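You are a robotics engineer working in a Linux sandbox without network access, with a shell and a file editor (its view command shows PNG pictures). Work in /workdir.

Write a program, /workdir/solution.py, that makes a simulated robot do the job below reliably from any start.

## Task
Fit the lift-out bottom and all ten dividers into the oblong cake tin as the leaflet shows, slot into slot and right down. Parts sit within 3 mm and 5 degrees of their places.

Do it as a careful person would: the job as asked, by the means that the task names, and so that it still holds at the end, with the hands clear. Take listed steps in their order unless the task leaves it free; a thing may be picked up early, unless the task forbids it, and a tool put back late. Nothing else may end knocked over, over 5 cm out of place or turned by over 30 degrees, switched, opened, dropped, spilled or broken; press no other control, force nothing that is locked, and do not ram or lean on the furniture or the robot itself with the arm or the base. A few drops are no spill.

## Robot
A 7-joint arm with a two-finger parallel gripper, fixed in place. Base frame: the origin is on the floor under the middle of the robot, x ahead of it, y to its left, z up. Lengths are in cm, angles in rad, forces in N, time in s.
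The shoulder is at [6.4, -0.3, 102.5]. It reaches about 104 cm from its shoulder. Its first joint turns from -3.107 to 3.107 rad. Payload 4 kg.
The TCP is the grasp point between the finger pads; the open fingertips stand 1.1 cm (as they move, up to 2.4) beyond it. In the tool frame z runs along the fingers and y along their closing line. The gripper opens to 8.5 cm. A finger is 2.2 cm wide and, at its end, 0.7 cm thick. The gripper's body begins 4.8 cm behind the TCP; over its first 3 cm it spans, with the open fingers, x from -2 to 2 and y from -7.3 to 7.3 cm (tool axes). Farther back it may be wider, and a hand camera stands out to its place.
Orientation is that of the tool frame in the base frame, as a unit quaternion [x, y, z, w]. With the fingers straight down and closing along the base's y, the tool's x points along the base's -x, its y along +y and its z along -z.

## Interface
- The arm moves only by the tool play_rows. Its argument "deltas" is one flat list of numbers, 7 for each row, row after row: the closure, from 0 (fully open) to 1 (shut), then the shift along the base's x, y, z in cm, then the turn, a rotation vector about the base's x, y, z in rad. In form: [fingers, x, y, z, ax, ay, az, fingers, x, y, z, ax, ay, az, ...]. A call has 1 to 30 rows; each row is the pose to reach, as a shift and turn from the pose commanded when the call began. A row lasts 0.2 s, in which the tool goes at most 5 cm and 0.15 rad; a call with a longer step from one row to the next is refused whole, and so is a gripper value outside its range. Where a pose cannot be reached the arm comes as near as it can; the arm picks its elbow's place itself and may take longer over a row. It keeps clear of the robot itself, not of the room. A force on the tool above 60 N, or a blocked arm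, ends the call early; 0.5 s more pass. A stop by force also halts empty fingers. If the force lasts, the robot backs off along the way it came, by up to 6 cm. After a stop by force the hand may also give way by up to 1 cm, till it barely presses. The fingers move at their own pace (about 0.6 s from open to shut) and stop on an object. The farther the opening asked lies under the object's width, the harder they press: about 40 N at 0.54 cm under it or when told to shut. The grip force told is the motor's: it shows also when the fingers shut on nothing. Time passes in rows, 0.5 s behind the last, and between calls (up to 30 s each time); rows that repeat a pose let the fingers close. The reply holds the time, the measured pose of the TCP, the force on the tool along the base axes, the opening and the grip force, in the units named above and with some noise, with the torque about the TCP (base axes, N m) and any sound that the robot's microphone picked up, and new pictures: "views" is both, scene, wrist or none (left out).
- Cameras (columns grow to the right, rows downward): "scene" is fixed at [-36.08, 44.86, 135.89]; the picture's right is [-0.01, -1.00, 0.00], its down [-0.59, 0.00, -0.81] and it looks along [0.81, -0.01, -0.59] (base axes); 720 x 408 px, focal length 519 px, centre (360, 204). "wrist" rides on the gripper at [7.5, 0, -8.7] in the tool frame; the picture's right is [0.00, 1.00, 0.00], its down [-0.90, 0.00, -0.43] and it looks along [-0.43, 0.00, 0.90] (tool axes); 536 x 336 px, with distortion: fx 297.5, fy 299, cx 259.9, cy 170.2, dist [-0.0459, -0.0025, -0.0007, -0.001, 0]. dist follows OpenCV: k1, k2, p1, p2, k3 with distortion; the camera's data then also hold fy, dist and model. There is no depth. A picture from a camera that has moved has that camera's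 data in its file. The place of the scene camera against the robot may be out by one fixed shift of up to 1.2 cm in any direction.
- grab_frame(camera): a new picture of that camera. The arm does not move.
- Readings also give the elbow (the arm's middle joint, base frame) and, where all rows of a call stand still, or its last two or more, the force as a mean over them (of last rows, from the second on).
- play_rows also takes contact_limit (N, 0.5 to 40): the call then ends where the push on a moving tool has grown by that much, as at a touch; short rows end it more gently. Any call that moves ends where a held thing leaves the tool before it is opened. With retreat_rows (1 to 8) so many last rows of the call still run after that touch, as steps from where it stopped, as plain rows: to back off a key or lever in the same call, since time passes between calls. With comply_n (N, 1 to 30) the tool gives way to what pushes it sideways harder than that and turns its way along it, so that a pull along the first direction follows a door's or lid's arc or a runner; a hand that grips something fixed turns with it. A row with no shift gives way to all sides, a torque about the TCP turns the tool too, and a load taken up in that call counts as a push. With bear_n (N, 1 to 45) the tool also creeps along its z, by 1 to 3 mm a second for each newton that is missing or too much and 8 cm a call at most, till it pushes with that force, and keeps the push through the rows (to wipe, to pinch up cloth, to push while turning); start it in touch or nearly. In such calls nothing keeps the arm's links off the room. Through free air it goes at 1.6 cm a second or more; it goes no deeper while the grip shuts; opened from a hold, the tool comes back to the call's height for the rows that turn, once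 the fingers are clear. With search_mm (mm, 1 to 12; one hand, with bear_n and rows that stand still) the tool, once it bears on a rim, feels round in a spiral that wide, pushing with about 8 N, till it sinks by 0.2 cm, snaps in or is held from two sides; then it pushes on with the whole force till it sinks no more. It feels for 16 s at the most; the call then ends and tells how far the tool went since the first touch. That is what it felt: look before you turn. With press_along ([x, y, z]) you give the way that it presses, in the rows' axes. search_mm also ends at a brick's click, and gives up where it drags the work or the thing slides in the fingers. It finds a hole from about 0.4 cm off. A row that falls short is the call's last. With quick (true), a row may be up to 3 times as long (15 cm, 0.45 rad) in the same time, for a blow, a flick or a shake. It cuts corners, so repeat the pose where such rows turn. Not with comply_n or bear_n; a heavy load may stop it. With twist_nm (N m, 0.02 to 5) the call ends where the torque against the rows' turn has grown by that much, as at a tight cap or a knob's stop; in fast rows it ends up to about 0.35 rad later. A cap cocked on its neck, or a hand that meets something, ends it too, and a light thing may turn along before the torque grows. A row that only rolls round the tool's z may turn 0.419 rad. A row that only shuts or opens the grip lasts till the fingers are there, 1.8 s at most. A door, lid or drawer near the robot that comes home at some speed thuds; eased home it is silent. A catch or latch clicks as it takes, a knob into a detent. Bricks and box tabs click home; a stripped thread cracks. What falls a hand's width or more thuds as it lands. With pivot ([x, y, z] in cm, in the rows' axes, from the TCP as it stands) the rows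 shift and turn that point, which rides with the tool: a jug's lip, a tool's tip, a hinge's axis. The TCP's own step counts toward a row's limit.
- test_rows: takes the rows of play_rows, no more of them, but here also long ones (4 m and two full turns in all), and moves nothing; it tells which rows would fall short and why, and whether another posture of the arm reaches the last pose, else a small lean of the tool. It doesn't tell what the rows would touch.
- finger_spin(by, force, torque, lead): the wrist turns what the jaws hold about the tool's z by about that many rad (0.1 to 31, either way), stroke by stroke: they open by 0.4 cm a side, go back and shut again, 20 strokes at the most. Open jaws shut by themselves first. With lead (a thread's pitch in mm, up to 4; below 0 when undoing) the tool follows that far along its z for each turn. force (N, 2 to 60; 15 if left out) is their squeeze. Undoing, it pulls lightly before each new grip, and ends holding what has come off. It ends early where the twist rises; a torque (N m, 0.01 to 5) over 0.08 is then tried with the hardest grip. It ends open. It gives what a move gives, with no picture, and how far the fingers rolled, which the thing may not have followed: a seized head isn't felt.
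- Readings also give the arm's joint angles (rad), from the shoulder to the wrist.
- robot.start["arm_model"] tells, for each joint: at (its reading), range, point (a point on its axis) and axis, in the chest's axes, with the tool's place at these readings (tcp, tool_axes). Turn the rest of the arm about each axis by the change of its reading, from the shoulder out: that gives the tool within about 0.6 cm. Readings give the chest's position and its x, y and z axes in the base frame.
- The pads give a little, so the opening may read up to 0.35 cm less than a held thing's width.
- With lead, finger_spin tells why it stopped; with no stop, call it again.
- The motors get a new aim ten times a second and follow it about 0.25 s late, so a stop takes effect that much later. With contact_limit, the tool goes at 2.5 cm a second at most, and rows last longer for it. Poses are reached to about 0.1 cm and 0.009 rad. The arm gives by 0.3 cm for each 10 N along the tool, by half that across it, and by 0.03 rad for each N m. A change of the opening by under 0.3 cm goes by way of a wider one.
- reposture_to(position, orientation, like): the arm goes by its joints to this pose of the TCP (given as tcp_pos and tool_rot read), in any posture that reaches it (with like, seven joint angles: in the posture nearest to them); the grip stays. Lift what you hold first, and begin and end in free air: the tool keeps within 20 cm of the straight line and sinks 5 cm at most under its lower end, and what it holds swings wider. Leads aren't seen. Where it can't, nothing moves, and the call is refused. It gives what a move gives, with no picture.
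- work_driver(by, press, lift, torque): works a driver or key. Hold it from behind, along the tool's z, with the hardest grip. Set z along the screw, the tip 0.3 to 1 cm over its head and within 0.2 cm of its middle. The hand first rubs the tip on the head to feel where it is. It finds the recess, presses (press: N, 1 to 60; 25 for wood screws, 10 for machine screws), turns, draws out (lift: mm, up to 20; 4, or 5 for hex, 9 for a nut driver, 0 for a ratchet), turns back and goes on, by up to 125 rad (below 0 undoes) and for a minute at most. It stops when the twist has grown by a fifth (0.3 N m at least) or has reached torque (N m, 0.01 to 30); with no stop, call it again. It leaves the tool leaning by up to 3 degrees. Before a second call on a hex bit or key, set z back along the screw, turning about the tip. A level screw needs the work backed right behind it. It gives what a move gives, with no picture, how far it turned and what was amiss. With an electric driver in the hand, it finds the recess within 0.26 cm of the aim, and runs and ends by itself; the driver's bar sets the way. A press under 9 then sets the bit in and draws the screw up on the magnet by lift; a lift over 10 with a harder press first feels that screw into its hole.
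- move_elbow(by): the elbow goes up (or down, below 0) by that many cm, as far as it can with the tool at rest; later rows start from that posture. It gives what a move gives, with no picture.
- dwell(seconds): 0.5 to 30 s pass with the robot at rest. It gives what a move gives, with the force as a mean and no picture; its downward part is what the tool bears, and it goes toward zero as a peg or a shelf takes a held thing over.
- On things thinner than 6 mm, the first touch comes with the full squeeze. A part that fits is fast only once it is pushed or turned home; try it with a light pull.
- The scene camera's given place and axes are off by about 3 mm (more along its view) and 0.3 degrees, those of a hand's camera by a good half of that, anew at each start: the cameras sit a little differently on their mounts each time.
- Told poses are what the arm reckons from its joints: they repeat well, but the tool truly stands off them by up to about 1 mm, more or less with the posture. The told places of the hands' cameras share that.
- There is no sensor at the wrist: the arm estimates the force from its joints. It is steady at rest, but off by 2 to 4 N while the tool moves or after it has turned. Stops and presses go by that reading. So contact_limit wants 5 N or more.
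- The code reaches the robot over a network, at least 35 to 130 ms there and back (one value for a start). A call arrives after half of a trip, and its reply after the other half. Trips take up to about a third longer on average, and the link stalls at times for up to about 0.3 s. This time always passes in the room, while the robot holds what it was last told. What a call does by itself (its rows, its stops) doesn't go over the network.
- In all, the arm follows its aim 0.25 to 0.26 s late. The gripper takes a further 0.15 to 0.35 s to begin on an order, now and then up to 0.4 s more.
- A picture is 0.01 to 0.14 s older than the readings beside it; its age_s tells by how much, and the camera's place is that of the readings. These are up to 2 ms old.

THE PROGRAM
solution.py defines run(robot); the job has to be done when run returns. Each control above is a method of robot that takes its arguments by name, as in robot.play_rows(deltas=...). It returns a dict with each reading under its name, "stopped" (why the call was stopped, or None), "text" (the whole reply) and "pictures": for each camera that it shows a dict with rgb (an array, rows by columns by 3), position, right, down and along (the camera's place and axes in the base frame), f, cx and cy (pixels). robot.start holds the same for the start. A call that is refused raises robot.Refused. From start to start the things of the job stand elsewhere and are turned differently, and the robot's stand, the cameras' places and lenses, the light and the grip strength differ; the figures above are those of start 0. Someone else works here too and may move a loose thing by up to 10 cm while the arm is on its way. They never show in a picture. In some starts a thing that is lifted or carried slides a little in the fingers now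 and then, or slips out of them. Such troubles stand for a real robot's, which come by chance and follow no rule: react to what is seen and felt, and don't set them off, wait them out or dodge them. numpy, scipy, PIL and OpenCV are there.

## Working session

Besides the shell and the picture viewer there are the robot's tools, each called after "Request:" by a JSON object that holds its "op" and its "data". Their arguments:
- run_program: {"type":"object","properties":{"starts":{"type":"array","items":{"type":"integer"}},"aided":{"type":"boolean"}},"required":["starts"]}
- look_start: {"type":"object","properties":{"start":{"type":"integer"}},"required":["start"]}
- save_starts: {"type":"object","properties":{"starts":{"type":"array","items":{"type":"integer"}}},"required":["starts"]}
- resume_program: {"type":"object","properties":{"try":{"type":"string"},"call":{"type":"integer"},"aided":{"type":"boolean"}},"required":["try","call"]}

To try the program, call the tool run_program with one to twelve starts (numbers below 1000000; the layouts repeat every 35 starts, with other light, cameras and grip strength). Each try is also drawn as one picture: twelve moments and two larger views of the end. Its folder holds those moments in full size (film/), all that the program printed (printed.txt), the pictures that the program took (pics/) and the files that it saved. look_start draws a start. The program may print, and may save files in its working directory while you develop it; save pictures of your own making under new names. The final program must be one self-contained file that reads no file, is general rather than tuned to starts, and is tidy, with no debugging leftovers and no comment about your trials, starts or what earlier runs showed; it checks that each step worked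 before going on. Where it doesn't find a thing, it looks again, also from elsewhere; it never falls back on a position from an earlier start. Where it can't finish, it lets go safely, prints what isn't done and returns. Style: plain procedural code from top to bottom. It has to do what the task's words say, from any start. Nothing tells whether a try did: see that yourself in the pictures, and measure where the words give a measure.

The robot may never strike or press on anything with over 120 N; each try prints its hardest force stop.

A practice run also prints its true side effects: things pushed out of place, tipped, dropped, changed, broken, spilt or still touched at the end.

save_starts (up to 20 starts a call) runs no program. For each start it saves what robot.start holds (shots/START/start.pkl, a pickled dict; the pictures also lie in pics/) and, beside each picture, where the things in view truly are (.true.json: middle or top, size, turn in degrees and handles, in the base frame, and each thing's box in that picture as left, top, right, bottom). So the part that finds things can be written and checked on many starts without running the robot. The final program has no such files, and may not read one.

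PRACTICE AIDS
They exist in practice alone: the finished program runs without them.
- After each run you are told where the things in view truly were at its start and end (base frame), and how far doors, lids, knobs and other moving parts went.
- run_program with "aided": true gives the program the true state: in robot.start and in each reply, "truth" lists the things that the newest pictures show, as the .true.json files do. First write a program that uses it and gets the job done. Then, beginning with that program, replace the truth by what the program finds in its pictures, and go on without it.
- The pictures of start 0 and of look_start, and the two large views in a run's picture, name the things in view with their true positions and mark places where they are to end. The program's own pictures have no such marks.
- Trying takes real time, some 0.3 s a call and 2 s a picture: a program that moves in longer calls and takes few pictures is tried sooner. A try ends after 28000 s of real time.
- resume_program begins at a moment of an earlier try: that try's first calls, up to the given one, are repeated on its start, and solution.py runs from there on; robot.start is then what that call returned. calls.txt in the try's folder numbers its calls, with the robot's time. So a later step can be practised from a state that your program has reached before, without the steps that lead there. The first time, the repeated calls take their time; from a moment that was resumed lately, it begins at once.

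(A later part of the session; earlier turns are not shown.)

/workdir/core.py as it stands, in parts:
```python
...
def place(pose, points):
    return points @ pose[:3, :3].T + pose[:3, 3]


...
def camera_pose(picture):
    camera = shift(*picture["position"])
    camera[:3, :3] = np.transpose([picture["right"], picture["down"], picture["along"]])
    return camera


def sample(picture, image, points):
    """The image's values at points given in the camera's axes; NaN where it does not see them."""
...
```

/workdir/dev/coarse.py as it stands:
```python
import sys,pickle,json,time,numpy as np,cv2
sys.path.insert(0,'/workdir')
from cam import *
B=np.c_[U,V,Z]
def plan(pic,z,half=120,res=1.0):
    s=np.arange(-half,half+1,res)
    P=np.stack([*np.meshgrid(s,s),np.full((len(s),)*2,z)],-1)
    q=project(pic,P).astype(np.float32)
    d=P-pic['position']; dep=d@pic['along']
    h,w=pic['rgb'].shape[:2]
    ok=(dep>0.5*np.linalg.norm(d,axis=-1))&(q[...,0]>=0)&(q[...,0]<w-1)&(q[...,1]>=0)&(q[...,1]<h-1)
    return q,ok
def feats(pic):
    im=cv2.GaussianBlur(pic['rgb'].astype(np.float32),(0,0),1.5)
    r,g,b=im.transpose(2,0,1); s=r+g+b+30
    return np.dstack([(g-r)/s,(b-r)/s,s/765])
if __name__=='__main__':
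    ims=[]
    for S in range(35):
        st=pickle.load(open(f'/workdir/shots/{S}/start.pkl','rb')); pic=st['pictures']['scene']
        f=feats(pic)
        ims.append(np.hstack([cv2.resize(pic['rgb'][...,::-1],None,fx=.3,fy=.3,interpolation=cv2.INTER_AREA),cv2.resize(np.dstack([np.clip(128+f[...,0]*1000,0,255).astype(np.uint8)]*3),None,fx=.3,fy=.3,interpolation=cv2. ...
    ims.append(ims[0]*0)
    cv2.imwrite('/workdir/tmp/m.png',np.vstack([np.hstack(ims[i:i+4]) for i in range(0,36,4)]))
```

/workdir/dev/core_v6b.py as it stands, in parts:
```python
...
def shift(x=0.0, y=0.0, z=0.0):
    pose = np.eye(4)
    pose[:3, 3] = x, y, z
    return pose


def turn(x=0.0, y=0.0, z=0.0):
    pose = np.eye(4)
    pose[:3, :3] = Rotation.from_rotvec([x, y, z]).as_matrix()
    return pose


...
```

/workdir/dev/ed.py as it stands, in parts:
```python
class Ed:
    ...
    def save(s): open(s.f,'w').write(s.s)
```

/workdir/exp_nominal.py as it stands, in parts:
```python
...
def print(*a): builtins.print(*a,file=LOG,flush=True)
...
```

```bash
cd /workdir && python3 - <<'EOF'
from PIL import Image
p='runs/050_start128/pics/'
ims=[Image.open(p+n+'.png') for n in ('000_scene','007_scene','000_wrist','003_wrist','004_wrist','010_wrist','011_wrist')]
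W=Image.new('RGB',(1610,408+336*2))
W.paste(ims[0],(0,0));W.paste(ims[1],(730,0))
for k,i in enumerate(ims[2:]): W.paste(i,((k%3)*537,408+336*(k//3)))
W.save('dev/t128.png')
EOF
cat runs/050_start128/pics/000_scene.json; cat runs/050_start128/pics/004_wrist.json; cat runs/050_start128/pics/011_wrist.json; ls shots | tr '\n' ' '; ls dev
```

```text
{"position": [-93.2, 76.83, 174.65], "right": [-0.2248, -0.9744, 0.0], "down": [-0.5292, 0.1221, -0.8397], "along": [0.8182, -0.1888, -0.5431], "f": 560.5, "cx": 360.0, "cy": 204.0, "age_s": 0.094}{"position": [23.85, 72.48, 119.73], "right": [0.7089, -0.6816, -0.1814], "down": [-0.6604, -0.7317, 0.1687], "along": [-0.2478, 0.0003, -0.9689], "f": 297.5, "cx": 259.9, "cy": 170.2, "fy": 299.0, "dist": [-0.0459, -0.0025, -0.0007, -0.001, 0], "model": "radial", "age_s": 0.023}{"position": [11.75, 83.98, 86.97], "right": [0.9963, -0.0861, -0.0002], "down": [-0.0843, -0.9765, 0.1983], "along": [-0.0173, -0.1976, -0.9802], "f": 297.5, "cx": 259.9, "cy": 170.2, "fy": 299.0, "dist": [-0.0459, -0.0025, -0.0007, -0.001, 0], "model": "radial", "age_s": 0.031}0 1 10 11 12 13 14 15 16 17 18 19 2 20 21 22 23 24 25 26 27 28 29 3 30 31 32 33 34 4 5 6 7 8 9 coarse.py
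coarse2.py
collect.py
core_v1.py
core_v2.py
core_v3.py
core_v4.py
core_v5.py
core_v6a.py
core_v6b.py
e1.py
e10.py
e11.py
e2.py
e3.py
e4.py
e5.py
e6.py
e7.py
e8.py
e9.py
ed.py
edit10.py
edit11.py
edit12.py
edit13.py
edit14.py
edit15.py
edit16.py
edit17.py
edit18.py
edit19.py
edit20.py
edit21.py
edit22.py
edit3.py
edit4.py
edit5.py
edit6.py
edit7.py
edit8.py
edit9.py
ev1.py
ev2.py
ev3.py
exp_head.py
harness.py
hev.py
hev2.py
m.png
mk.sh
mouth.py
pinch_ev.py
sh.sh
sight_ev.py
stands.py
stat.py
t128.png
vis.py
zoom1.py
zoom2.py
```

View /workdir/dev/t128.png

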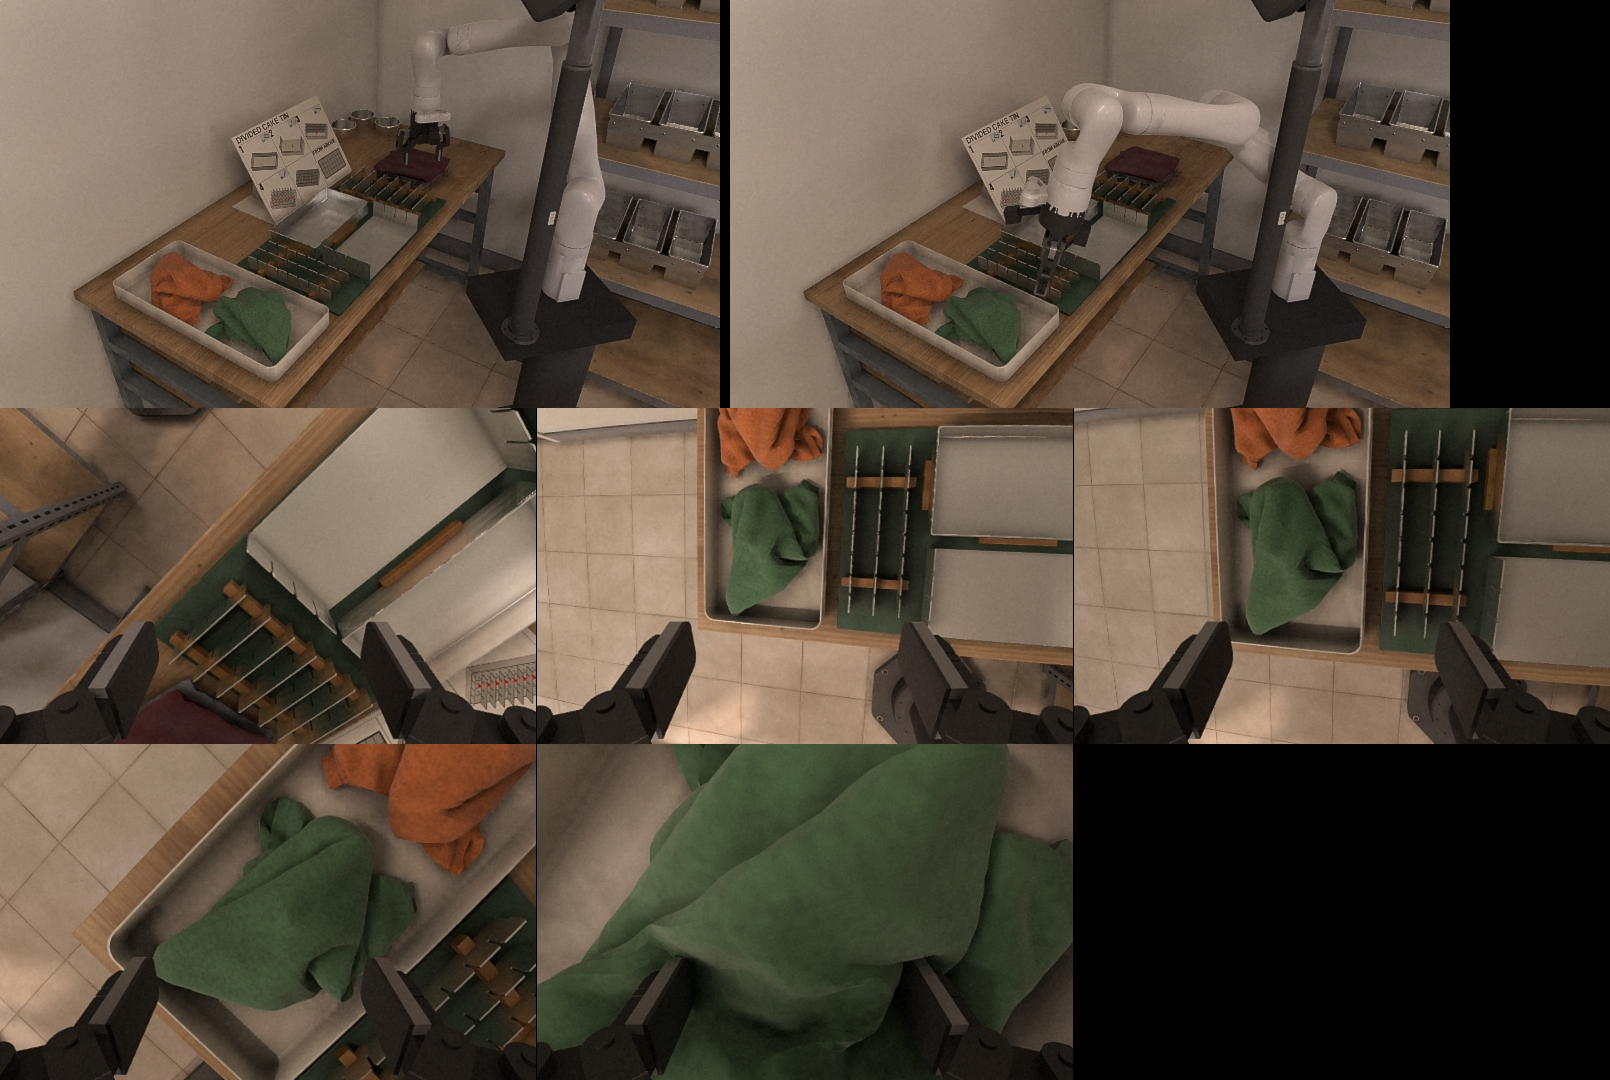

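Request:
{"op": "save_starts", "data": {"starts": [128,200,201,202,203,204,205,206,207,208,209,210,211,212,213,214,215,216,217,218]}}

```text
shots/128: start.pkl, pics/000_scene.true.json, pics/000_wrist.true.json
shots/200: start.pkl, pics/000_scene.true.json, pics/000_wrist.true.json
shots/201: start.pkl, pics/000_scene.true.json, pics/000_wrist.true.json
shots/202: start.pkl, pics/000_scene.true.json, pics/000_wrist.true.json
shots/203: start.pkl, pics/000_scene.true.json, pics/000_wrist.true.json
shots/204: start.pkl, pics/000_scene.true.json, pics/000_wrist.true.json
shots/205: start.pkl, pics/000_scene.true.json, pics/000_wrist.true.json
shots/206: start.pkl, pics/000_scene.true.json, pics/000_wrist.true.json
shots/207: start.pkl, pics/000_scene.true.json, pics/000_wrist.true.json
shots/208: start.pkl, pics/000_scene.true.json, pics/000_wrist.true.json
shots/209: start.pkl, pics/000_scene.true.json, pics/000_wrist.true.json
shots/210: start.pkl, pics/000_scene.true.json, pics/000_wrist.true.json
shots/211: start.pkl, pics/000_scene.true.json, pics/000_wrist.true.json
shots/212: start.pkl, pics/000_scene.true.json, pics/000_wrist.true.json
shots/213: start.pkl, pics/000_scene.true.json, pics/000_wrist.true.json
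shots/214: start.pkl, pics/000_scene.true.json, pics/000_wrist.true.json
shots/215: start.pkl, pics/000_scene.true.json, pics/000_wrist.true.json
shots/216: start.pkl, pics/000_scene.true.json, pics/000_wrist.true.json
shots/217: start.pkl, pics/000_scene.true.json, pics/000_wrist.true.json
shots/218: start.pkl, pics/000_scene.true.json, pics/000_wrist.true.json
```

```bash
cd /workdir && cat dev/stands.py; cat dev/coarse2.py | tail -30; nproc
```

```text
import json,numpy as np,sys
sys.path.insert(0,'/workdir')
from cam import *
B=np.c_[U,V,Z]
ST={}
for S in range(35):
    th=json.load(open(f'/workdir/shots/{S}/pics/000_scene.true.json'))['things']
    s=[t for t in th if t['name']=='short divider'][0]
    c=np.array(s['centre'])@B
    U0=round((c[0]-23.5-2)/5)*5+2
    l=[t for t in th if t['name']=='long divider'] or [t for t in th if 'board' in t['name']]
    V0=round(((np.array(l[0]['centre'])@B)[1]-61.5)/5)*5+61.5
    ST[S]=(U0,V0)
if __name__=='__main__': print(ST)
def board_t(u,v):
    box=lambda cu,cv,hu,hv:(abs(u-cu)<hu)&(abs(v-cv)<hv)
    t=-0.7*box(0,0,35,21)+1.7*box(0,0,32,18)
    t[box(-3,8.3,14.3,8.2)|box(-3,-10,14,7.8)]=0
    t[box(-25.6,9,5.5,1)|box(-25.6,-9,5.5,1)|box(17.5,0,1,15)|box(29.5,0,1,15)]=-0.3
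    m=box(0,0,35,21)
    return ((t-t[m].mean())*m).astype(np.float32)
def find(pics,heights,res=1.5,half=120):
    s=np.arange(-42,42.1,res); x,y=np.meshgrid(s,s)
    yaws=np.radians(np.arange(0,360,3))
    T=[board_t(x*np.cos(a)+y*np.sin(a),y*np.cos(a)-x*np.sin(a)) for a in yaws]
    out=[]
    g=[green(p) for p in pics]
    g=[np.clip(f-np.median(g[0]),-0.08,0.08) for f in g]
    for z in heights:
        M=0
        for p,f in zip(pics,g):
            q,ok=plan(p,z,half,res); M=M+cv2.remap(f,q[...,0],q[...,1],cv2.INTER_LINEAR)*ok
        for a,t in zip(yaws,T):
            c=cv2.filter2D(M.astype(np.float32),-1,t,borderType=cv2.BORDER_CONSTANT)/np.sum(t*t)/0.08
            _,m,_,l=cv2.minMaxLoc(c); out.append((m,l[0]*res-half,l[1]*res-half,z,np.degrees(a)))
    return np.array(sorted(out,reverse=True))
if __name__=='__main__':
    np.set_printoptions(suppress=True,precision=2)
    for S in range(35):
        st=pickle.load(open(f'/workdir/shots/{S}/start.pkl','rb')); pic=st['pictures']['scene']
        from stands import ST; tr=B@[*ST[S],74.2]
        t0=time.time(); o=find([pic],np.arange(56,96,3.)); b=o[0]
        alt=o[np.abs((o[:,4]-b[4]+180)%360-180)>30][0]
        print(S,b,np.round((np.array([b[1],b[2],b[3]])-tr)@B,1),alt,round(time.time()-t0,1))
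2
```

Request:
{"op": "save_starts", "data": {"starts": [219,220,221,222,223,224,225,226,227,228,229,230,231,232,233,234,235,236,237,238]}}

```text
shots/219: start.pkl, pics/000_scene.true.json, pics/000_wrist.true.json
shots/220: start.pkl, pics/000_scene.true.json, pics/000_wrist.true.json
shots/221: start.pkl, pics/000_scene.true.json, pics/000_wrist.true.json
shots/222: start.pkl, pics/000_scene.true.json, pics/000_wrist.true.json
shots/223: start.pkl, pics/000_scene.true.json, pics/000_wrist.true.json
shots/224: start.pkl, pics/000_scene.true.json, pics/000_wrist.true.json
shots/225: start.pkl, pics/000_scene.true.json, pics/000_wrist.true.json
shots/226: start.pkl, pics/000_scene.true.json, pics/000_wrist.true.json
shots/227: start.pkl, pics/000_scene.true.json, pics/000_wrist.true.json
shots/228: start.pkl, pics/000_scene.true.json, pics/000_wrist.true.json
shots/229: start.pkl, pics/000_scene.true.json, pics/000_wrist.true.json
shots/230: start.pkl, pics/000_scene.true.json, pics/000_wrist.true.json
shots/231: start.pkl, pics/000_scene.true.json, pics/000_wrist.true.json
shots/232: start.pkl, pics/000_scene.true.json, pics/000_wrist.true.json
shots/233: start.pkl, pics/000_scene.true.json, pics/000_wrist.true.json
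shots/234: start.pkl, pics/000_scene.true.json, pics/000_wrist.true.json
shots/235: start.pkl, pics/000_scene.true.json, pics/000_wrist.true.json
shots/236: start.pkl, pics/000_scene.true.json, pics/000_wrist.true.json
shots/237: start.pkl, pics/000_scene.true.json, pics/000_wrist.true.json
shots/238: start.pkl, pics/000_scene.true.json, pics/000_wrist.true.json
```

Request:
{"op": "save_starts", "data": {"starts": [239,240,241,242,243,244,245,246,247,248,249,250,251,252,253,254,255,256,257,258]}}

```text
shots/239: start.pkl, pics/000_scene.true.json, pics/000_wrist.true.json
shots/240: start.pkl, pics/000_scene.true.json, pics/000_wrist.true.json
shots/241: start.pkl, pics/000_scene.true.json, pics/000_wrist.true.json
shots/242: start.pkl, pics/000_scene.true.json, pics/000_wrist.true.json
shots/243: start.pkl, pics/000_scene.true.json, pics/000_wrist.true.json
shots/244: start.pkl, pics/000_scene.true.json, pics/000_wrist.true.json
shots/245: start.pkl, pics/000_scene.true.json, pics/000_wrist.true.json
shots/246: start.pkl, pics/000_scene.true.json, pics/000_wrist.true.json
shots/247: start.pkl, pics/000_scene.true.json, pics/000_wrist.true.json
shots/248: start.pkl, pics/000_scene.true.json, pics/000_wrist.true.json
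shots/249: start.pkl, pics/000_scene.true.json, pics/000_wrist.true.json
shots/250: start.pkl, pics/000_scene.true.json, pics/000_wrist.true.json
shots/251: start.pkl, pics/000_scene.true.json, pics/000_wrist.true.json
shots/252: start.pkl, pics/000_scene.true.json, pics/000_wrist.true.json
shots/253: start.pkl, pics/000_scene.true.json, pics/000_wrist.true.json
shots/254: start.pkl, pics/000_scene.true.json, pics/000_wrist.true.json
shots/255: start.pkl, pics/000_scene.true.json, pics/000_wrist.true.json
shots/256: start.pkl, pics/000_scene.true.json, pics/000_wrist.true.json
shots/257: start.pkl, pics/000_scene.true.json, pics/000_wrist.true.json
shots/258: start.pkl, pics/000_scene.true.json, pics/000_wrist.true.json
```

Request:
{"op": "save_starts", "data": {"starts": [259,260,261,262,263,264,265,266,267,268,269,270,271,272,273,274,275,276,277,278]}}

```text
shots/259: start.pkl, pics/000_scene.true.json, pics/000_wrist.true.json
shots/260: start.pkl, pics/000_scene.true.json, pics/000_wrist.true.json
shots/261: start.pkl, pics/000_scene.true.json, pics/000_wrist.true.json
shots/262: start.pkl, pics/000_scene.true.json, pics/000_wrist.true.json
shots/263: start.pkl, pics/000_scene.true.json, pics/000_wrist.true.json
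shots/264: start.pkl, pics/000_scene.true.json, pics/000_wrist.true.json
shots/265: start.pkl, pics/000_scene.true.json, pics/000_wrist.true.json
shots/266: start.pkl, pics/000_scene.true.json, pics/000_wrist.true.json
shots/267: start.pkl, pics/000_scene.true.json, pics/000_wrist.true.json
shots/268: start.pkl, pics/000_scene.true.json, pics/000_wrist.true.json
shots/269: start.pkl, pics/000_scene.true.json, pics/000_wrist.true.json
shots/270: start.pkl, pics/000_scene.true.json, pics/000_wrist.true.json
shots/271: start.pkl, pics/000_scene.true.json, pics/000_wrist.true.json
shots/272: start.pkl, pics/000_scene.true.json, pics/000_wrist.true.json
shots/273: start.pkl, pics/000_scene.true.json, pics/000_wrist.true.json
shots/274: start.pkl, pics/000_scene.true.json, pics/000_wrist.true.json
shots/275: start.pkl, pics/000_scene.true.json, pics/000_wrist.true.json
shots/276: start.pkl, pics/000_scene.true.json, pics/000_wrist.true.json
shots/277: start.pkl, pics/000_scene.true.json, pics/000_wrist.true.json
shots/278: start.pkl, pics/000_scene.true.json, pics/000_wrist.true.json
```

Request:
{"op": "save_starts", "data": {"starts": [279,280,281,282,283,284,285,286,287,288,289,290,291,292,293,294,295,296,297,298]}}

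```text
shots/279: start.pkl, pics/000_scene.true.json, pics/000_wrist.true.json
shots/280: start.pkl, pics/000_scene.true.json, pics/000_wrist.true.json
shots/281: start.pkl, pics/000_scene.true.json, pics/000_wrist.true.json
shots/282: start.pkl, pics/000_scene.true.json, pics/000_wrist.true.json
shots/283: start.pkl, pics/000_scene.true.json, pics/000_wrist.true.json
shots/284: start.pkl, pics/000_scene.true.json, pics/000_wrist.true.json
shots/285: start.pkl, pics/000_scene.true.json, pics/000_wrist.true.json
shots/286: start.pkl, pics/000_scene.true.json, pics/000_wrist.true.json
shots/287: start.pkl, pics/000_scene.true.json, pics/000_wrist.true.json
shots/288: start.pkl, pics/000_scene.true.json, pics/000_wrist.true.json
shots/289: start.pkl, pics/000_scene.true.json, pics/000_wrist.true.json
shots/290: start.pkl, pics/000_scene.true.json, pics/000_wrist.true.json
shots/291: start.pkl, pics/000_scene.true.json, pics/000_wrist.true.json
shots/292: start.pkl, pics/000_scene.true.json, pics/000_wrist.true.json
shots/293: start.pkl, pics/000_scene.true.json, pics/000_wrist.true.json
shots/294: start.pkl, pics/000_scene.true.json, pics/000_wrist.true.json
shots/295: start.pkl, pics/000_scene.true.json, pics/000_wrist.true.json
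shots/296: start.pkl, pics/000_scene.true.json, pics/000_wrist.true.json
shots/297: start.pkl, pics/000_scene.true.json, pics/000_wrist.true.json
shots/298: start.pkl, pics/000_scene.true.json, pics/000_wrist.true.json
```

```bash
cd /workdir && cat > dev/data.py <<'EOF'
import json,pickle,os,sys,numpy as np
sys.path.insert(0,'/workdir'); sys.path.insert(0,'/workdir/dev')
B=np.array([[1,1,0],[-1,1,0],[0,0,2**.5]])/2**.5
def starts(): return sorted(int(s) for s in os.listdir('/workdir/shots'))
def load(S):
    st=pickle.load(open(f'/workdir/shots/{S}/start.pkl','rb'))
    th=json.load(open(f'/workdir/shots/{S}/pics/000_scene.true.json'))['things']
    s=[t for t in th if t['name']=='short divider'][0]
    U0=round(((np.array(s['centre'])@B)[0]-23.5-2)/5)*5+2
    l=[t for t in th if t['name']=='long divider'] or [t for t in th if 'board' in t['name']]
    V0=round(((np.array(l[0]['centre'])@B)[1]-61.5)/5)*5+61.5
    return st,B@[U0,V0,74.2]
EOF
python3 - <<'EOF'
import sys; sys.path.insert(0,'/workdir/dev')
from data import *
from PIL import Image
np.set_printoptions(suppress=True,precision=1)
ss=starts(); print(len(ss))
T=[];C=[]
for S in ss:
    st,b=load(S); T.append(st['tcp_pos']+st['tool_rot']); C.append(st['pictures']['scene']['position']+[st['pictures']['scene']['f']])
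T=np.array(T);C=np.array(C)
print(T.min(0),T.max(0)); print(C.min(0),C.max(0), np.percentile(C,[10,50,90],axis=0))
W=Image.new('RGB',(1620,1020))
for k,S in enumerate([s for s in ss if s>100][:30]):
    st,b=load(S)
    W.paste(Image.fromarray(st['pictures']['scene']['rgb']).resize((324,170)),((k%5)*324,(k//5)*170))
W.save('dev/m.png')
EOF
```

```text
135
[  0.9 -12.5  98.5  -0.    1.   -0.   -0. ] [ 55.8  48.2 109.3   0.    1.    0.    0. ]
[407.8 423.1 578.8] [644.7 655.7 763. ] [[435.7 440.7 598. ]
 [501.  513.5 624. ]
 [557.9 600.  720.5]]
```

View /workdir/dev/m.png

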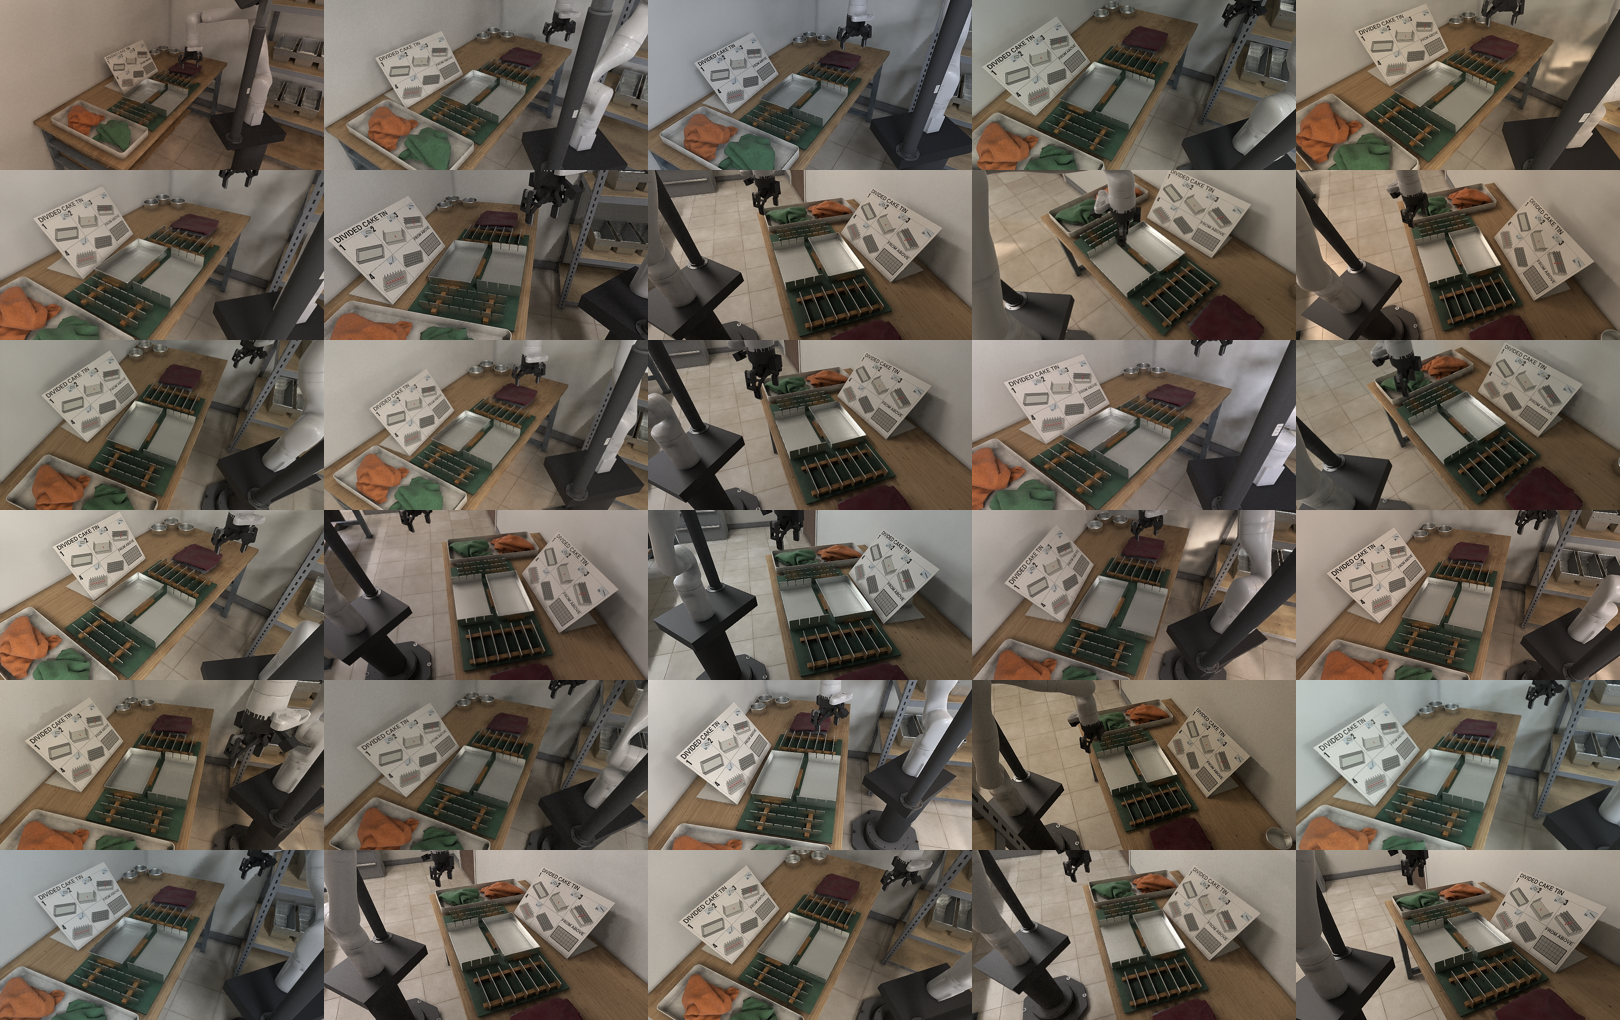

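```bash
cd /workdir && cat > dev/mb.py <<'EOF'
import sys,time; sys.path.insert(0,'/workdir/dev')
from data import *
from core import *
from multiprocessing import Pool
cv2.setNumThreads(1)
np.set_printoptions(suppress=True,precision=2,linewidth=200)
def patt(x,y,ch):
    def box(a,b,c,d): return (abs(x-a)<c)&(abs(y-b)<d)
    table,board,metal,bars=ch
    p=np.where(box(0,0,32,18),board,table)
    p[box(-3,8.3,14.3,8.2)|box(-3,-10,14,7.8)]=metal
    p[box(-25.6,9,5.5,1)|box(-25.6,-9,5.5,1)|box(17.5,0,1,15)|box(29.5,0,1,15)]=bars
    u=box(0,0,35,21); p=(p-p[u].mean())*u
    return (p/np.sum(p**2)).astype(np.float32)
RES=2.0
x,y=np.meshgrid(*[np.arange(-42,42.1,RES)]*2)
YAWS=np.radians(np.arange(-180,180,5))
CH=[(-0.7,1.0,0,-0.3),(-0.3,-1.0,1.0,-0.5)]
P=[[patt(x*np.cos(a)+y*np.sin(a),y*np.cos(a)-x*np.sin(a),ch) for ch in CH] for a in YAWS]
X,Y=np.meshgrid(*[np.arange(-120,120.1,RES)]*2)
ZS=np.arange(58.,98.,3.)
def feats(pic):
    r,g,b=cv2.split(cv2.GaussianBlur(pic['rgb'].astype(np.float32),(0,0),1.5))
    gr=(g-r)/(r+g+b+30); gr=np.clip((gr-np.median(gr))/0.08,-1,1)
    br=np.log(b+10); br=np.clip((br-np.median(br))/0.5,-1,1)
    return gr,br
def vol(pic):
    f=feats(pic); out=np.zeros((2,len(ZS),len(YAWS))+X.shape,np.float16)
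    for i,z in enumerate(ZS):
        pts=place(inv(camera_pose(pic)),np.dstack([X,Y,np.full_like(X,z)]))
        pl=[np.nan_to_num(sample(pic,c,pts)) for c in f]
        for j,a in enumerate(YAWS):
            ok=Y*np.cos(a)-X*np.sin(a)>0
            for c in (0,1): out[c,i,j]=cv2.filter2D(pl[c],-1,P[j][c],borderType=cv2.BORDER_CONSTANT)*ok
    return out.astype(np.float32)
def judge(s,b):
    near=(abs(YAWS+np.pi/4)<0.36)[None,:,None,None]&(np.hypot(X-b[0],Y-b[1])<25)[None,None]
    near=np.broadcast_to(near,s.shape)
    t=np.where(near,s,-9); i=np.unravel_index(t.argmax(),s.shape)
    f=np.where(near,-9,s).max()
    e=(np.array([X[i[2:]],Y[i[2:]],ZS[i[0]]-3])-b)@B
    return [t[i],f,*e,np.degrees(YAWS[i[1]])+45]
def one(S):
    st,b=load(S); v=vol(st['pictures']['scene'])
    g,l=np.clip(v,0,None)
    return [S]+[judge(s,b) for s in (g,l,(g+l)/2,np.sqrt(g*l))]
if __name__=='__main__':
    t0=time.time()
    R=Pool(2).map(one,starts()); pickle.dump(R,open('/workdir/dev/mb.pkl','wb')); print(time.time()-t0)
    S=np.array([r[0] for r in R])
    for k,n in enumerate(('green','bright','sum','prod')):
        A=np.array([r[k+1] for r in R]); m=A[:,0]/A[:,1]; o=np.argsort(m)[:6]
        print(n,'true min %.2f false max %.2f'%(A[:,0].min(),A[:,1].max()),'worst',list(zip(S[o].tolist(),m[o].round(2).tolist())))
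        print('   err mean',A[:,2:].mean(0),'min',A[:,2:].min(0),'max',A[:,2:].max(0))
EOF
timeout 570 python3 dev/mb.py
```

```text
279.1592276096344
green true min 0.31 false max 0.34 worst [(128, 0.94), (266, 1.09), (279, 1.21), (241, 1.21), (228, 1.25), (33, 1.25)]
   err mean [-0.14 -0.9  -0.73  0.  ] min [-13.41  -4.27 -19.2    0.  ] max [3.76 4.97 4.8  0.  ]
bright true min 0.47 false max 0.71 worst [(266, 0.89), (23, 0.96), (279, 0.96), (276, 0.96), (233, 0.97), (228, 1.01)]
   err mean [-0.52  0.86 -4.09  0.07] min [-17.56  -4.83 -19.2    0.  ] max [8.66 9.97 4.8  5.  ]
sum true min 0.31 false max 0.41 worst [(266, 1.08), (128, 1.14), (287, 1.24), (234, 1.26), (233, 1.27), (33, 1.27)]
   err mean [ 0.65 -0.77 -0.6   0.  ] min [-2.66 -3.52 -4.2   0.  ] max [5.73 1.38 4.8  0.  ]
prod true min 0.31 false max 0.35 worst [(128, 1.16), (279, 1.18), (234, 1.24), (291, 1.29), (2, 1.33), (241, 1.36)]
   err mean [ 0.39 -0.78 -0.67  0.  ] min [-2.76 -3.52 -7.2   0.  ] max [8.56 1.38 4.8  0.  ]
```

```bash
cd /workdir && cat > dev/mb2.py <<'EOF'
from mb import *
from PIL import Image
x,y=np.meshgrid(np.arange(-45,45,.5),np.arange(30,-30,-.5))
rows=[];M=0
for S in starts():
    st,b=load(S); pic=st['pictures']['scene']
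    pts=place(inv(camera_pose(pic))@shift(*b)@turn(z=-np.pi/4),np.dstack([x,y,x*0+2.]))
    g,l=[np.nan_to_num(sample(pic,c,pts)) for c in feats(pic)]
    M=M+np.array([g,l])/135
    if S in (128,266,279,241,228,33,2):
        rgb=np.nan_to_num(np.dstack([sample(pic,pic['rgb'][...,k].astype(np.float32),pts) for k in range(3)]))
        rows.append(np.vstack([np.clip(rgb*1.6,0,255),np.dstack([g*127+128]*3),np.dstack([l*127+128]*3)]))
rows.append(np.vstack([rgb*0,np.dstack([M[0]*127+128]*3),np.dstack([M[1]*127+128]*3)]))
Image.fromarray(np.hstack(rows).astype(np.uint8)).save('/workdir/dev/m.png')
EOF
cd dev && python3 mb2.py
```

```text
(no output)
```

View /workdir/dev/m.png

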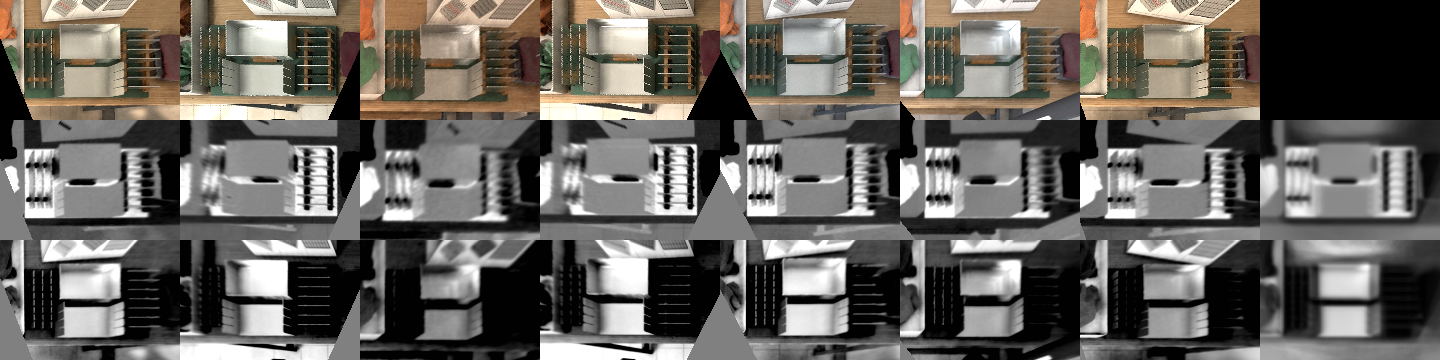

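```bash
cd /workdir/dev && cat > mb3.py <<'EOF'
from mb import *
def regions(x,y):
    def box(a,b,c,d): return (abs(x-a)<c)&(abs(y-b)<d)
    return [box(-25,0,7,18),box(22,0,10,18),box(-3,-1,14,17),box(0,0,36,22)&~box(0,0,32,18),box(0,0,35,21)]
RG=[[ (r/r.sum()).astype(np.float32) for r in regions(x*np.cos(a)+y*np.sin(a),y*np.cos(a)-x*np.sin(a))] for a in YAWS]
F=lambda im,k: cv2.filter2D(im,-1,k,borderType=cv2.BORDER_CONSTANT)
def one(S):
    st,b=load(S); pic=st['pictures']['scene']
    f=feats(pic); out=np.zeros((5,len(ZS),len(YAWS))+X.shape,np.float32)
    for i,z in enumerate(ZS):
        pts=place(inv(camera_pose(pic)),np.dstack([X,Y,np.full_like(X,z)]))
        g,l=[np.nan_to_num(sample(pic,c,pts)) for c in f]
        gp=np.clip(g,0,1)
        for j,a in enumerate(YAWS):
            ok=Y*np.cos(a)-X*np.sin(a)>0
            L,R,M,O,A=RG[j]; n=(A>0).sum()
            c=[np.clip(F(im,p),0,None) for im,p in zip((g,l),P[j])]
            nc=[ci/np.sqrt(np.sum(p*p)*n*(F(im*im,A)-F(im,A)**2+0.03)) for ci,im,p in zip(c,(g,l),P[j])]
            both=np.sqrt(np.clip(F(gp,L),0,1)*np.clip(F(gp,R),0,1))
            out[:,i,j]=np.array([nc[0],np.sqrt(nc[0]*nc[1]),np.cbrt(c[0]*c[1]*both),np.cbrt(nc[0]*nc[1]*both),np.sqrt(both*c[1])])*ok
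    return [S]+[judge(s,b) for s in out]
if __name__=='__main__':
    t0=time.time()
    R=Pool(2).map(one,[128,266,279,241,228,33,2,234,291,287,233,276,23,0,1,200]); print(time.time()-t0)
    S=np.array([r[0] for r in R])
    for k,n in enumerate(('nccg','nccprod','prod*both','ncc*both','both*l')):
        A=np.array([r[k+1] for r in R]); m=A[:,0]/A[:,1]; o=np.argsort(m)[:6]
        print(n,'true min %.2f false max %.2f'%(A[:,0].min(),A[:,1].max()),'worst',list(zip(S[o].tolist(),m[o].round(2).tolist())))
        print('   err mean',A[:,2:].mean(0),'min',A[:,2:].min(0),'max',A[:,2:].max(0))
EOF
timeout 570 python3 mb3.py
```

```text
84.6683714389801
nccg true min 0.41 false max 0.39 worst [(128, 1.13), (241, 1.17), (279, 1.2), (266, 1.21), (291, 1.22), (33, 1.32)]
   err mean [-0.3  -1.02 -0.83  0.  ] min [-2.   -2.86 -4.2   0.  ] max [2.24 0.07 1.8  0.  ]
nccprod true min 0.45 false max 0.45 worst [(279, 1.16), (128, 1.16), (234, 1.22), (266, 1.25), (291, 1.28), (33, 1.3)]
   err mean [ 0.58 -0.66 -1.2   0.  ] min [-1.9  -2.86 -4.2   0.  ] max [2.24 0.83 1.8  0.  ]
prod*both true min 0.27 false max 0.33 worst [(279, 1.07), (128, 1.09), (234, 1.16), (291, 1.2), (2, 1.25), (241, 1.28)]
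   err mean [ 0.58 -0.49 -1.76  0.  ] min [-2.   -2.86 -7.2   0.  ] max [8.56 0.83 1.8  0.  ]
ncc*both true min 0.35 false max 0.37 worst [(279, 1.08), (128, 1.09), (234, 1.14), (291, 1.2), (2, 1.26), (241, 1.28)]
   err mean [ 0.85 -0.58 -1.76  0.  ] min [-1.9  -2.86 -7.2   0.  ] max [8.56 0.83 1.8  0.  ]
both*l true min 0.29 false max 0.40 worst [(234, 1.06), (128, 1.08), (279, 1.08), (266, 1.1), (23, 1.12), (287, 1.14)]
   err mean [ 2.62  0.84 -3.64  0.  ] min [-8.31 -1.35 -7.2   0.  ] max [ 8.56  3.65 -1.2   0.  ]
```

```bash
cd /workdir/dev && python3 - <<'EOF'
import re
s=open('mb.py').read()
s=s.replace("    return [t[i],f,*e,","    k=np.unravel_index(np.where(near,-9,s).argmax(),s.shape); fe=(np.array([X[k[2:]],Y[k[2:]],ZS[k[0]]-3])-b)@B\n    if os.environ.get('V'): print(np.array([t[i],f,*fe,np.degrees(YAWS[k[1]])+45]))\n    return [t[i],f,*e,")
open('mb.py','w').write(s)
EOF
V=1 python3 - <<'EOF'
from mb3 import *
for S in (128,279,266,234,241): print(S); one(S)
EOF
```

```text
128
[  0.41   0.37 -33.77  -9.93  10.8    0.  ]
[  0.45   0.39  24.21   8.45 -19.2    0.  ]
[  0.27   0.25  24.21   8.45 -19.2    0.  ]
[  0.35   0.32  24.21   8.45 -19.2    0.  ]
[  0.29   0.27  24.21  11.28 -19.2   -5.  ]
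279
[  0.45   0.38  78.61 -37.46 -19.2    0.  ]
[  0.45   0.39  27.7    2.14 -19.2    0.  ]
[  0.32   0.3   27.7    2.14 -19.2    0.  ]
[  0.39   0.36  27.7    2.14 -19.2    0.  ]
[  0.36   0.34  24.87   7.8  -19.2    5.  ]
266
[  0.42   0.35 -48.67   0.83 -19.2   45.  ]
[  0.45   0.36 101.24 -27.46 -19.2  -70.  ]
[  0.33   0.24  23.46  10.73 -19.2    0.  ]
[  0.39   0.29  23.46  10.73 -19.2    0.  ]
[  0.35   0.32  22.04  12.14 -19.2   -5.  ]
234
[  0.46   0.34  25.53   3.65 -19.2    0.  ]
[  0.45   0.37  24.11   7.9  -19.2   10.  ]
[  0.38   0.33  25.53   3.65 -19.2    0.  ]
[  0.42   0.37  24.11   7.9  -19.2   10.  ]
[  0.43   0.4   24.11   7.9  -19.2    5.  ]
241
[  0.44   0.38  24.87   4.97 -19.2    0.  ]
[  0.52   0.38  24.87   4.97 -19.2    0.  ]
[  0.4    0.32  24.87   4.97 -19.2    0.  ]
[  0.45   0.35  24.87   4.97 -19.2    0.  ]
[  0.46   0.38  20.63  14.87 -19.2    0.  ]
```

```bash
cd /workdir/dev && cat > mb4.py <<'EOF'
from mb import *
import glob
F=lambda im,k: cv2.filter2D(im,-1,k,borderType=cv2.BORDER_CONSTANT)
def feats2(pic):
    f=np.array(feats(pic))
    if 'dist' in pic:
        finger = np.array([(100, 245), (100, 212), (135, 212), (280, 320), (280, 340), (120, 340)])
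        for c in f:
            for side in (-1, 1): cv2.fillPoly(c, [(finger * [side, 1] + [pic["cx"], 0]).astype(np.int32)], np.nan)
    return f
def judge2(s,b,pic):
    c=np.array(pic['position']); on=[c+(b+[0,0,2]-c)*(c[2]-z)/(c[2]-b[2]-2) for z in ZS]
    near=(abs(YAWS+np.pi/4)<0.36)[None,:,None,None]&np.array([np.hypot(X-p[0],Y-p[1])<20 for p in on])[:,None]
    t=np.where(near,s,-9); i=np.unravel_index(t.argmax(),s.shape)
    e=(np.array([X[i[2:]],Y[i[2:]],ZS[i[0]]-3])-b)@B
    return [t[i],np.where(near,-9,s).max(),*e,np.degrees(YAWS[i[1]])+45]
def vol2(pics):
    fs=[feats2(p) for p in pics]; out=np.zeros((3,len(ZS),len(YAWS))+X.shape,np.float32)
    for i,z in enumerate(ZS):
        pl=np.array([[sample(p,c,place(inv(camera_pose(p)),np.dstack([X,Y,np.full_like(X,z)]))) for c in f] for p,f in zip(pics,fs)])
        pl=(np.nansum(pl,0)/np.maximum(np.isfinite(pl).sum(0),1)).astype(np.float32)
        sd=[np.sqrt(cv2.blur(im*im,(27,27))-cv2.blur(im,(27,27))**2+0.05) for im in pl]
        for j,a in enumerate(YAWS):
            ok=Y*np.cos(a)-X*np.sin(a)>0
            c=[np.clip(F(im,p),0,None) for im,p in zip(pl,P[j])]
            out[:,i,j]=np.array([np.sqrt(c[0]*c[1]),np.sqrt(c[0]*c[1]/sd[0]/sd[1]),c[0]/sd[0]])*ok
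    return out
def one(S):
    st,b=load(S); p=st['pictures']
    return [S]+[judge2(s,b,p['scene']) for pics in ([p['scene']],[p['scene'],p['wrist']]) for s in vol2(pics)]
def report(R,names):
    S=np.array([r[0] for r in R])
    for k,n in enumerate(names):
        A=np.array([r[k+1] for r in R]); m=A[:,0]/A[:,1]; o=np.argsort(m)[:6]
        print(n,'true min %.2f false max %.2f'%(A[:,0].min(),A[:,1].max()),'worst',list(zip(S[o].tolist(),m[o].round(2).tolist())))
        print('   err mean',A[:,2:].mean(0),'min',A[:,2:].min(0),'max',A[:,2:].max(0))
if __name__=='__main__':
    t0=time.time()
    R=Pool(2).map(one,[128,266,279,241,228,33,2,234,291,287,233,276,23,0,1]+list(range(200,225))); print(time.time()-t0)
    report(R,('prod','ncc','nccg','2prod','2ncc','2nccg'))
EOF
timeout 570 python3 mb4.py
```

```text
116.9792537689209
prod true min 0.31 false max 0.34 worst [(287, 1.4), (33, 1.43), (228, 1.48), (23, 1.5), (234, 1.61), (216, 1.65)]
   err mean [ 0.45 -0.69 -0.98  0.  ] min [-2.76 -2.86 -7.2   0.  ] max [8.56 0.83 1.8  0.  ]
ncc true min 0.58 false max 0.58 worst [(266, 1.28), (287, 1.3), (33, 1.33), (23, 1.36), (228, 1.39), (291, 1.5)]
   err mean [ 0.24 -0.69 -0.9   0.  ] min [-2.76 -2.86 -4.2   0.  ] max [3.66 0.83 1.8  0.  ]
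nccg true min 0.63 false max 0.54 worst [(128, 1.22), (266, 1.29), (279, 1.47), (234, 1.47), (287, 1.48), (212, 1.49)]
   err mean [-0.19 -0.9  -0.83  0.  ] min [-2.76 -2.86 -4.2   0.  ] max [3.56 0.07 1.8  0.  ]
2prod true min 0.38 false max 0.35 worst [(276, 1.55), (287, 1.58), (228, 1.6), (234, 1.61), (33, 1.62), (216, 1.64)]
   err mean [ 0.06 -0.59 -1.35  0.  ] min [-2.   -3.52 -4.2   0.  ] max [2.24 0.73 1.8  0.  ]
2ncc true min 0.65 false max 0.59 worst [(266, 1.42), (287, 1.51), (33, 1.52), (228, 1.53), (276, 1.56), (234, 1.56)]
   err mean [-0.01 -0.59 -1.43  0.  ] min [-2.   -3.52 -4.2   0.  ] max [2.24 0.73 1.8  0.  ]
2nccg true min 0.73 false max 0.59 worst [(128, 1.39), (216, 1.51), (287, 1.56), (200, 1.59), (266, 1.6), (206, 1.61)]
   err mean [-0.26 -0.83 -1.2   0.  ] min [-2.76 -2.86 -4.2   0.  ] max [3.66 0.73 4.8  0.  ]
```

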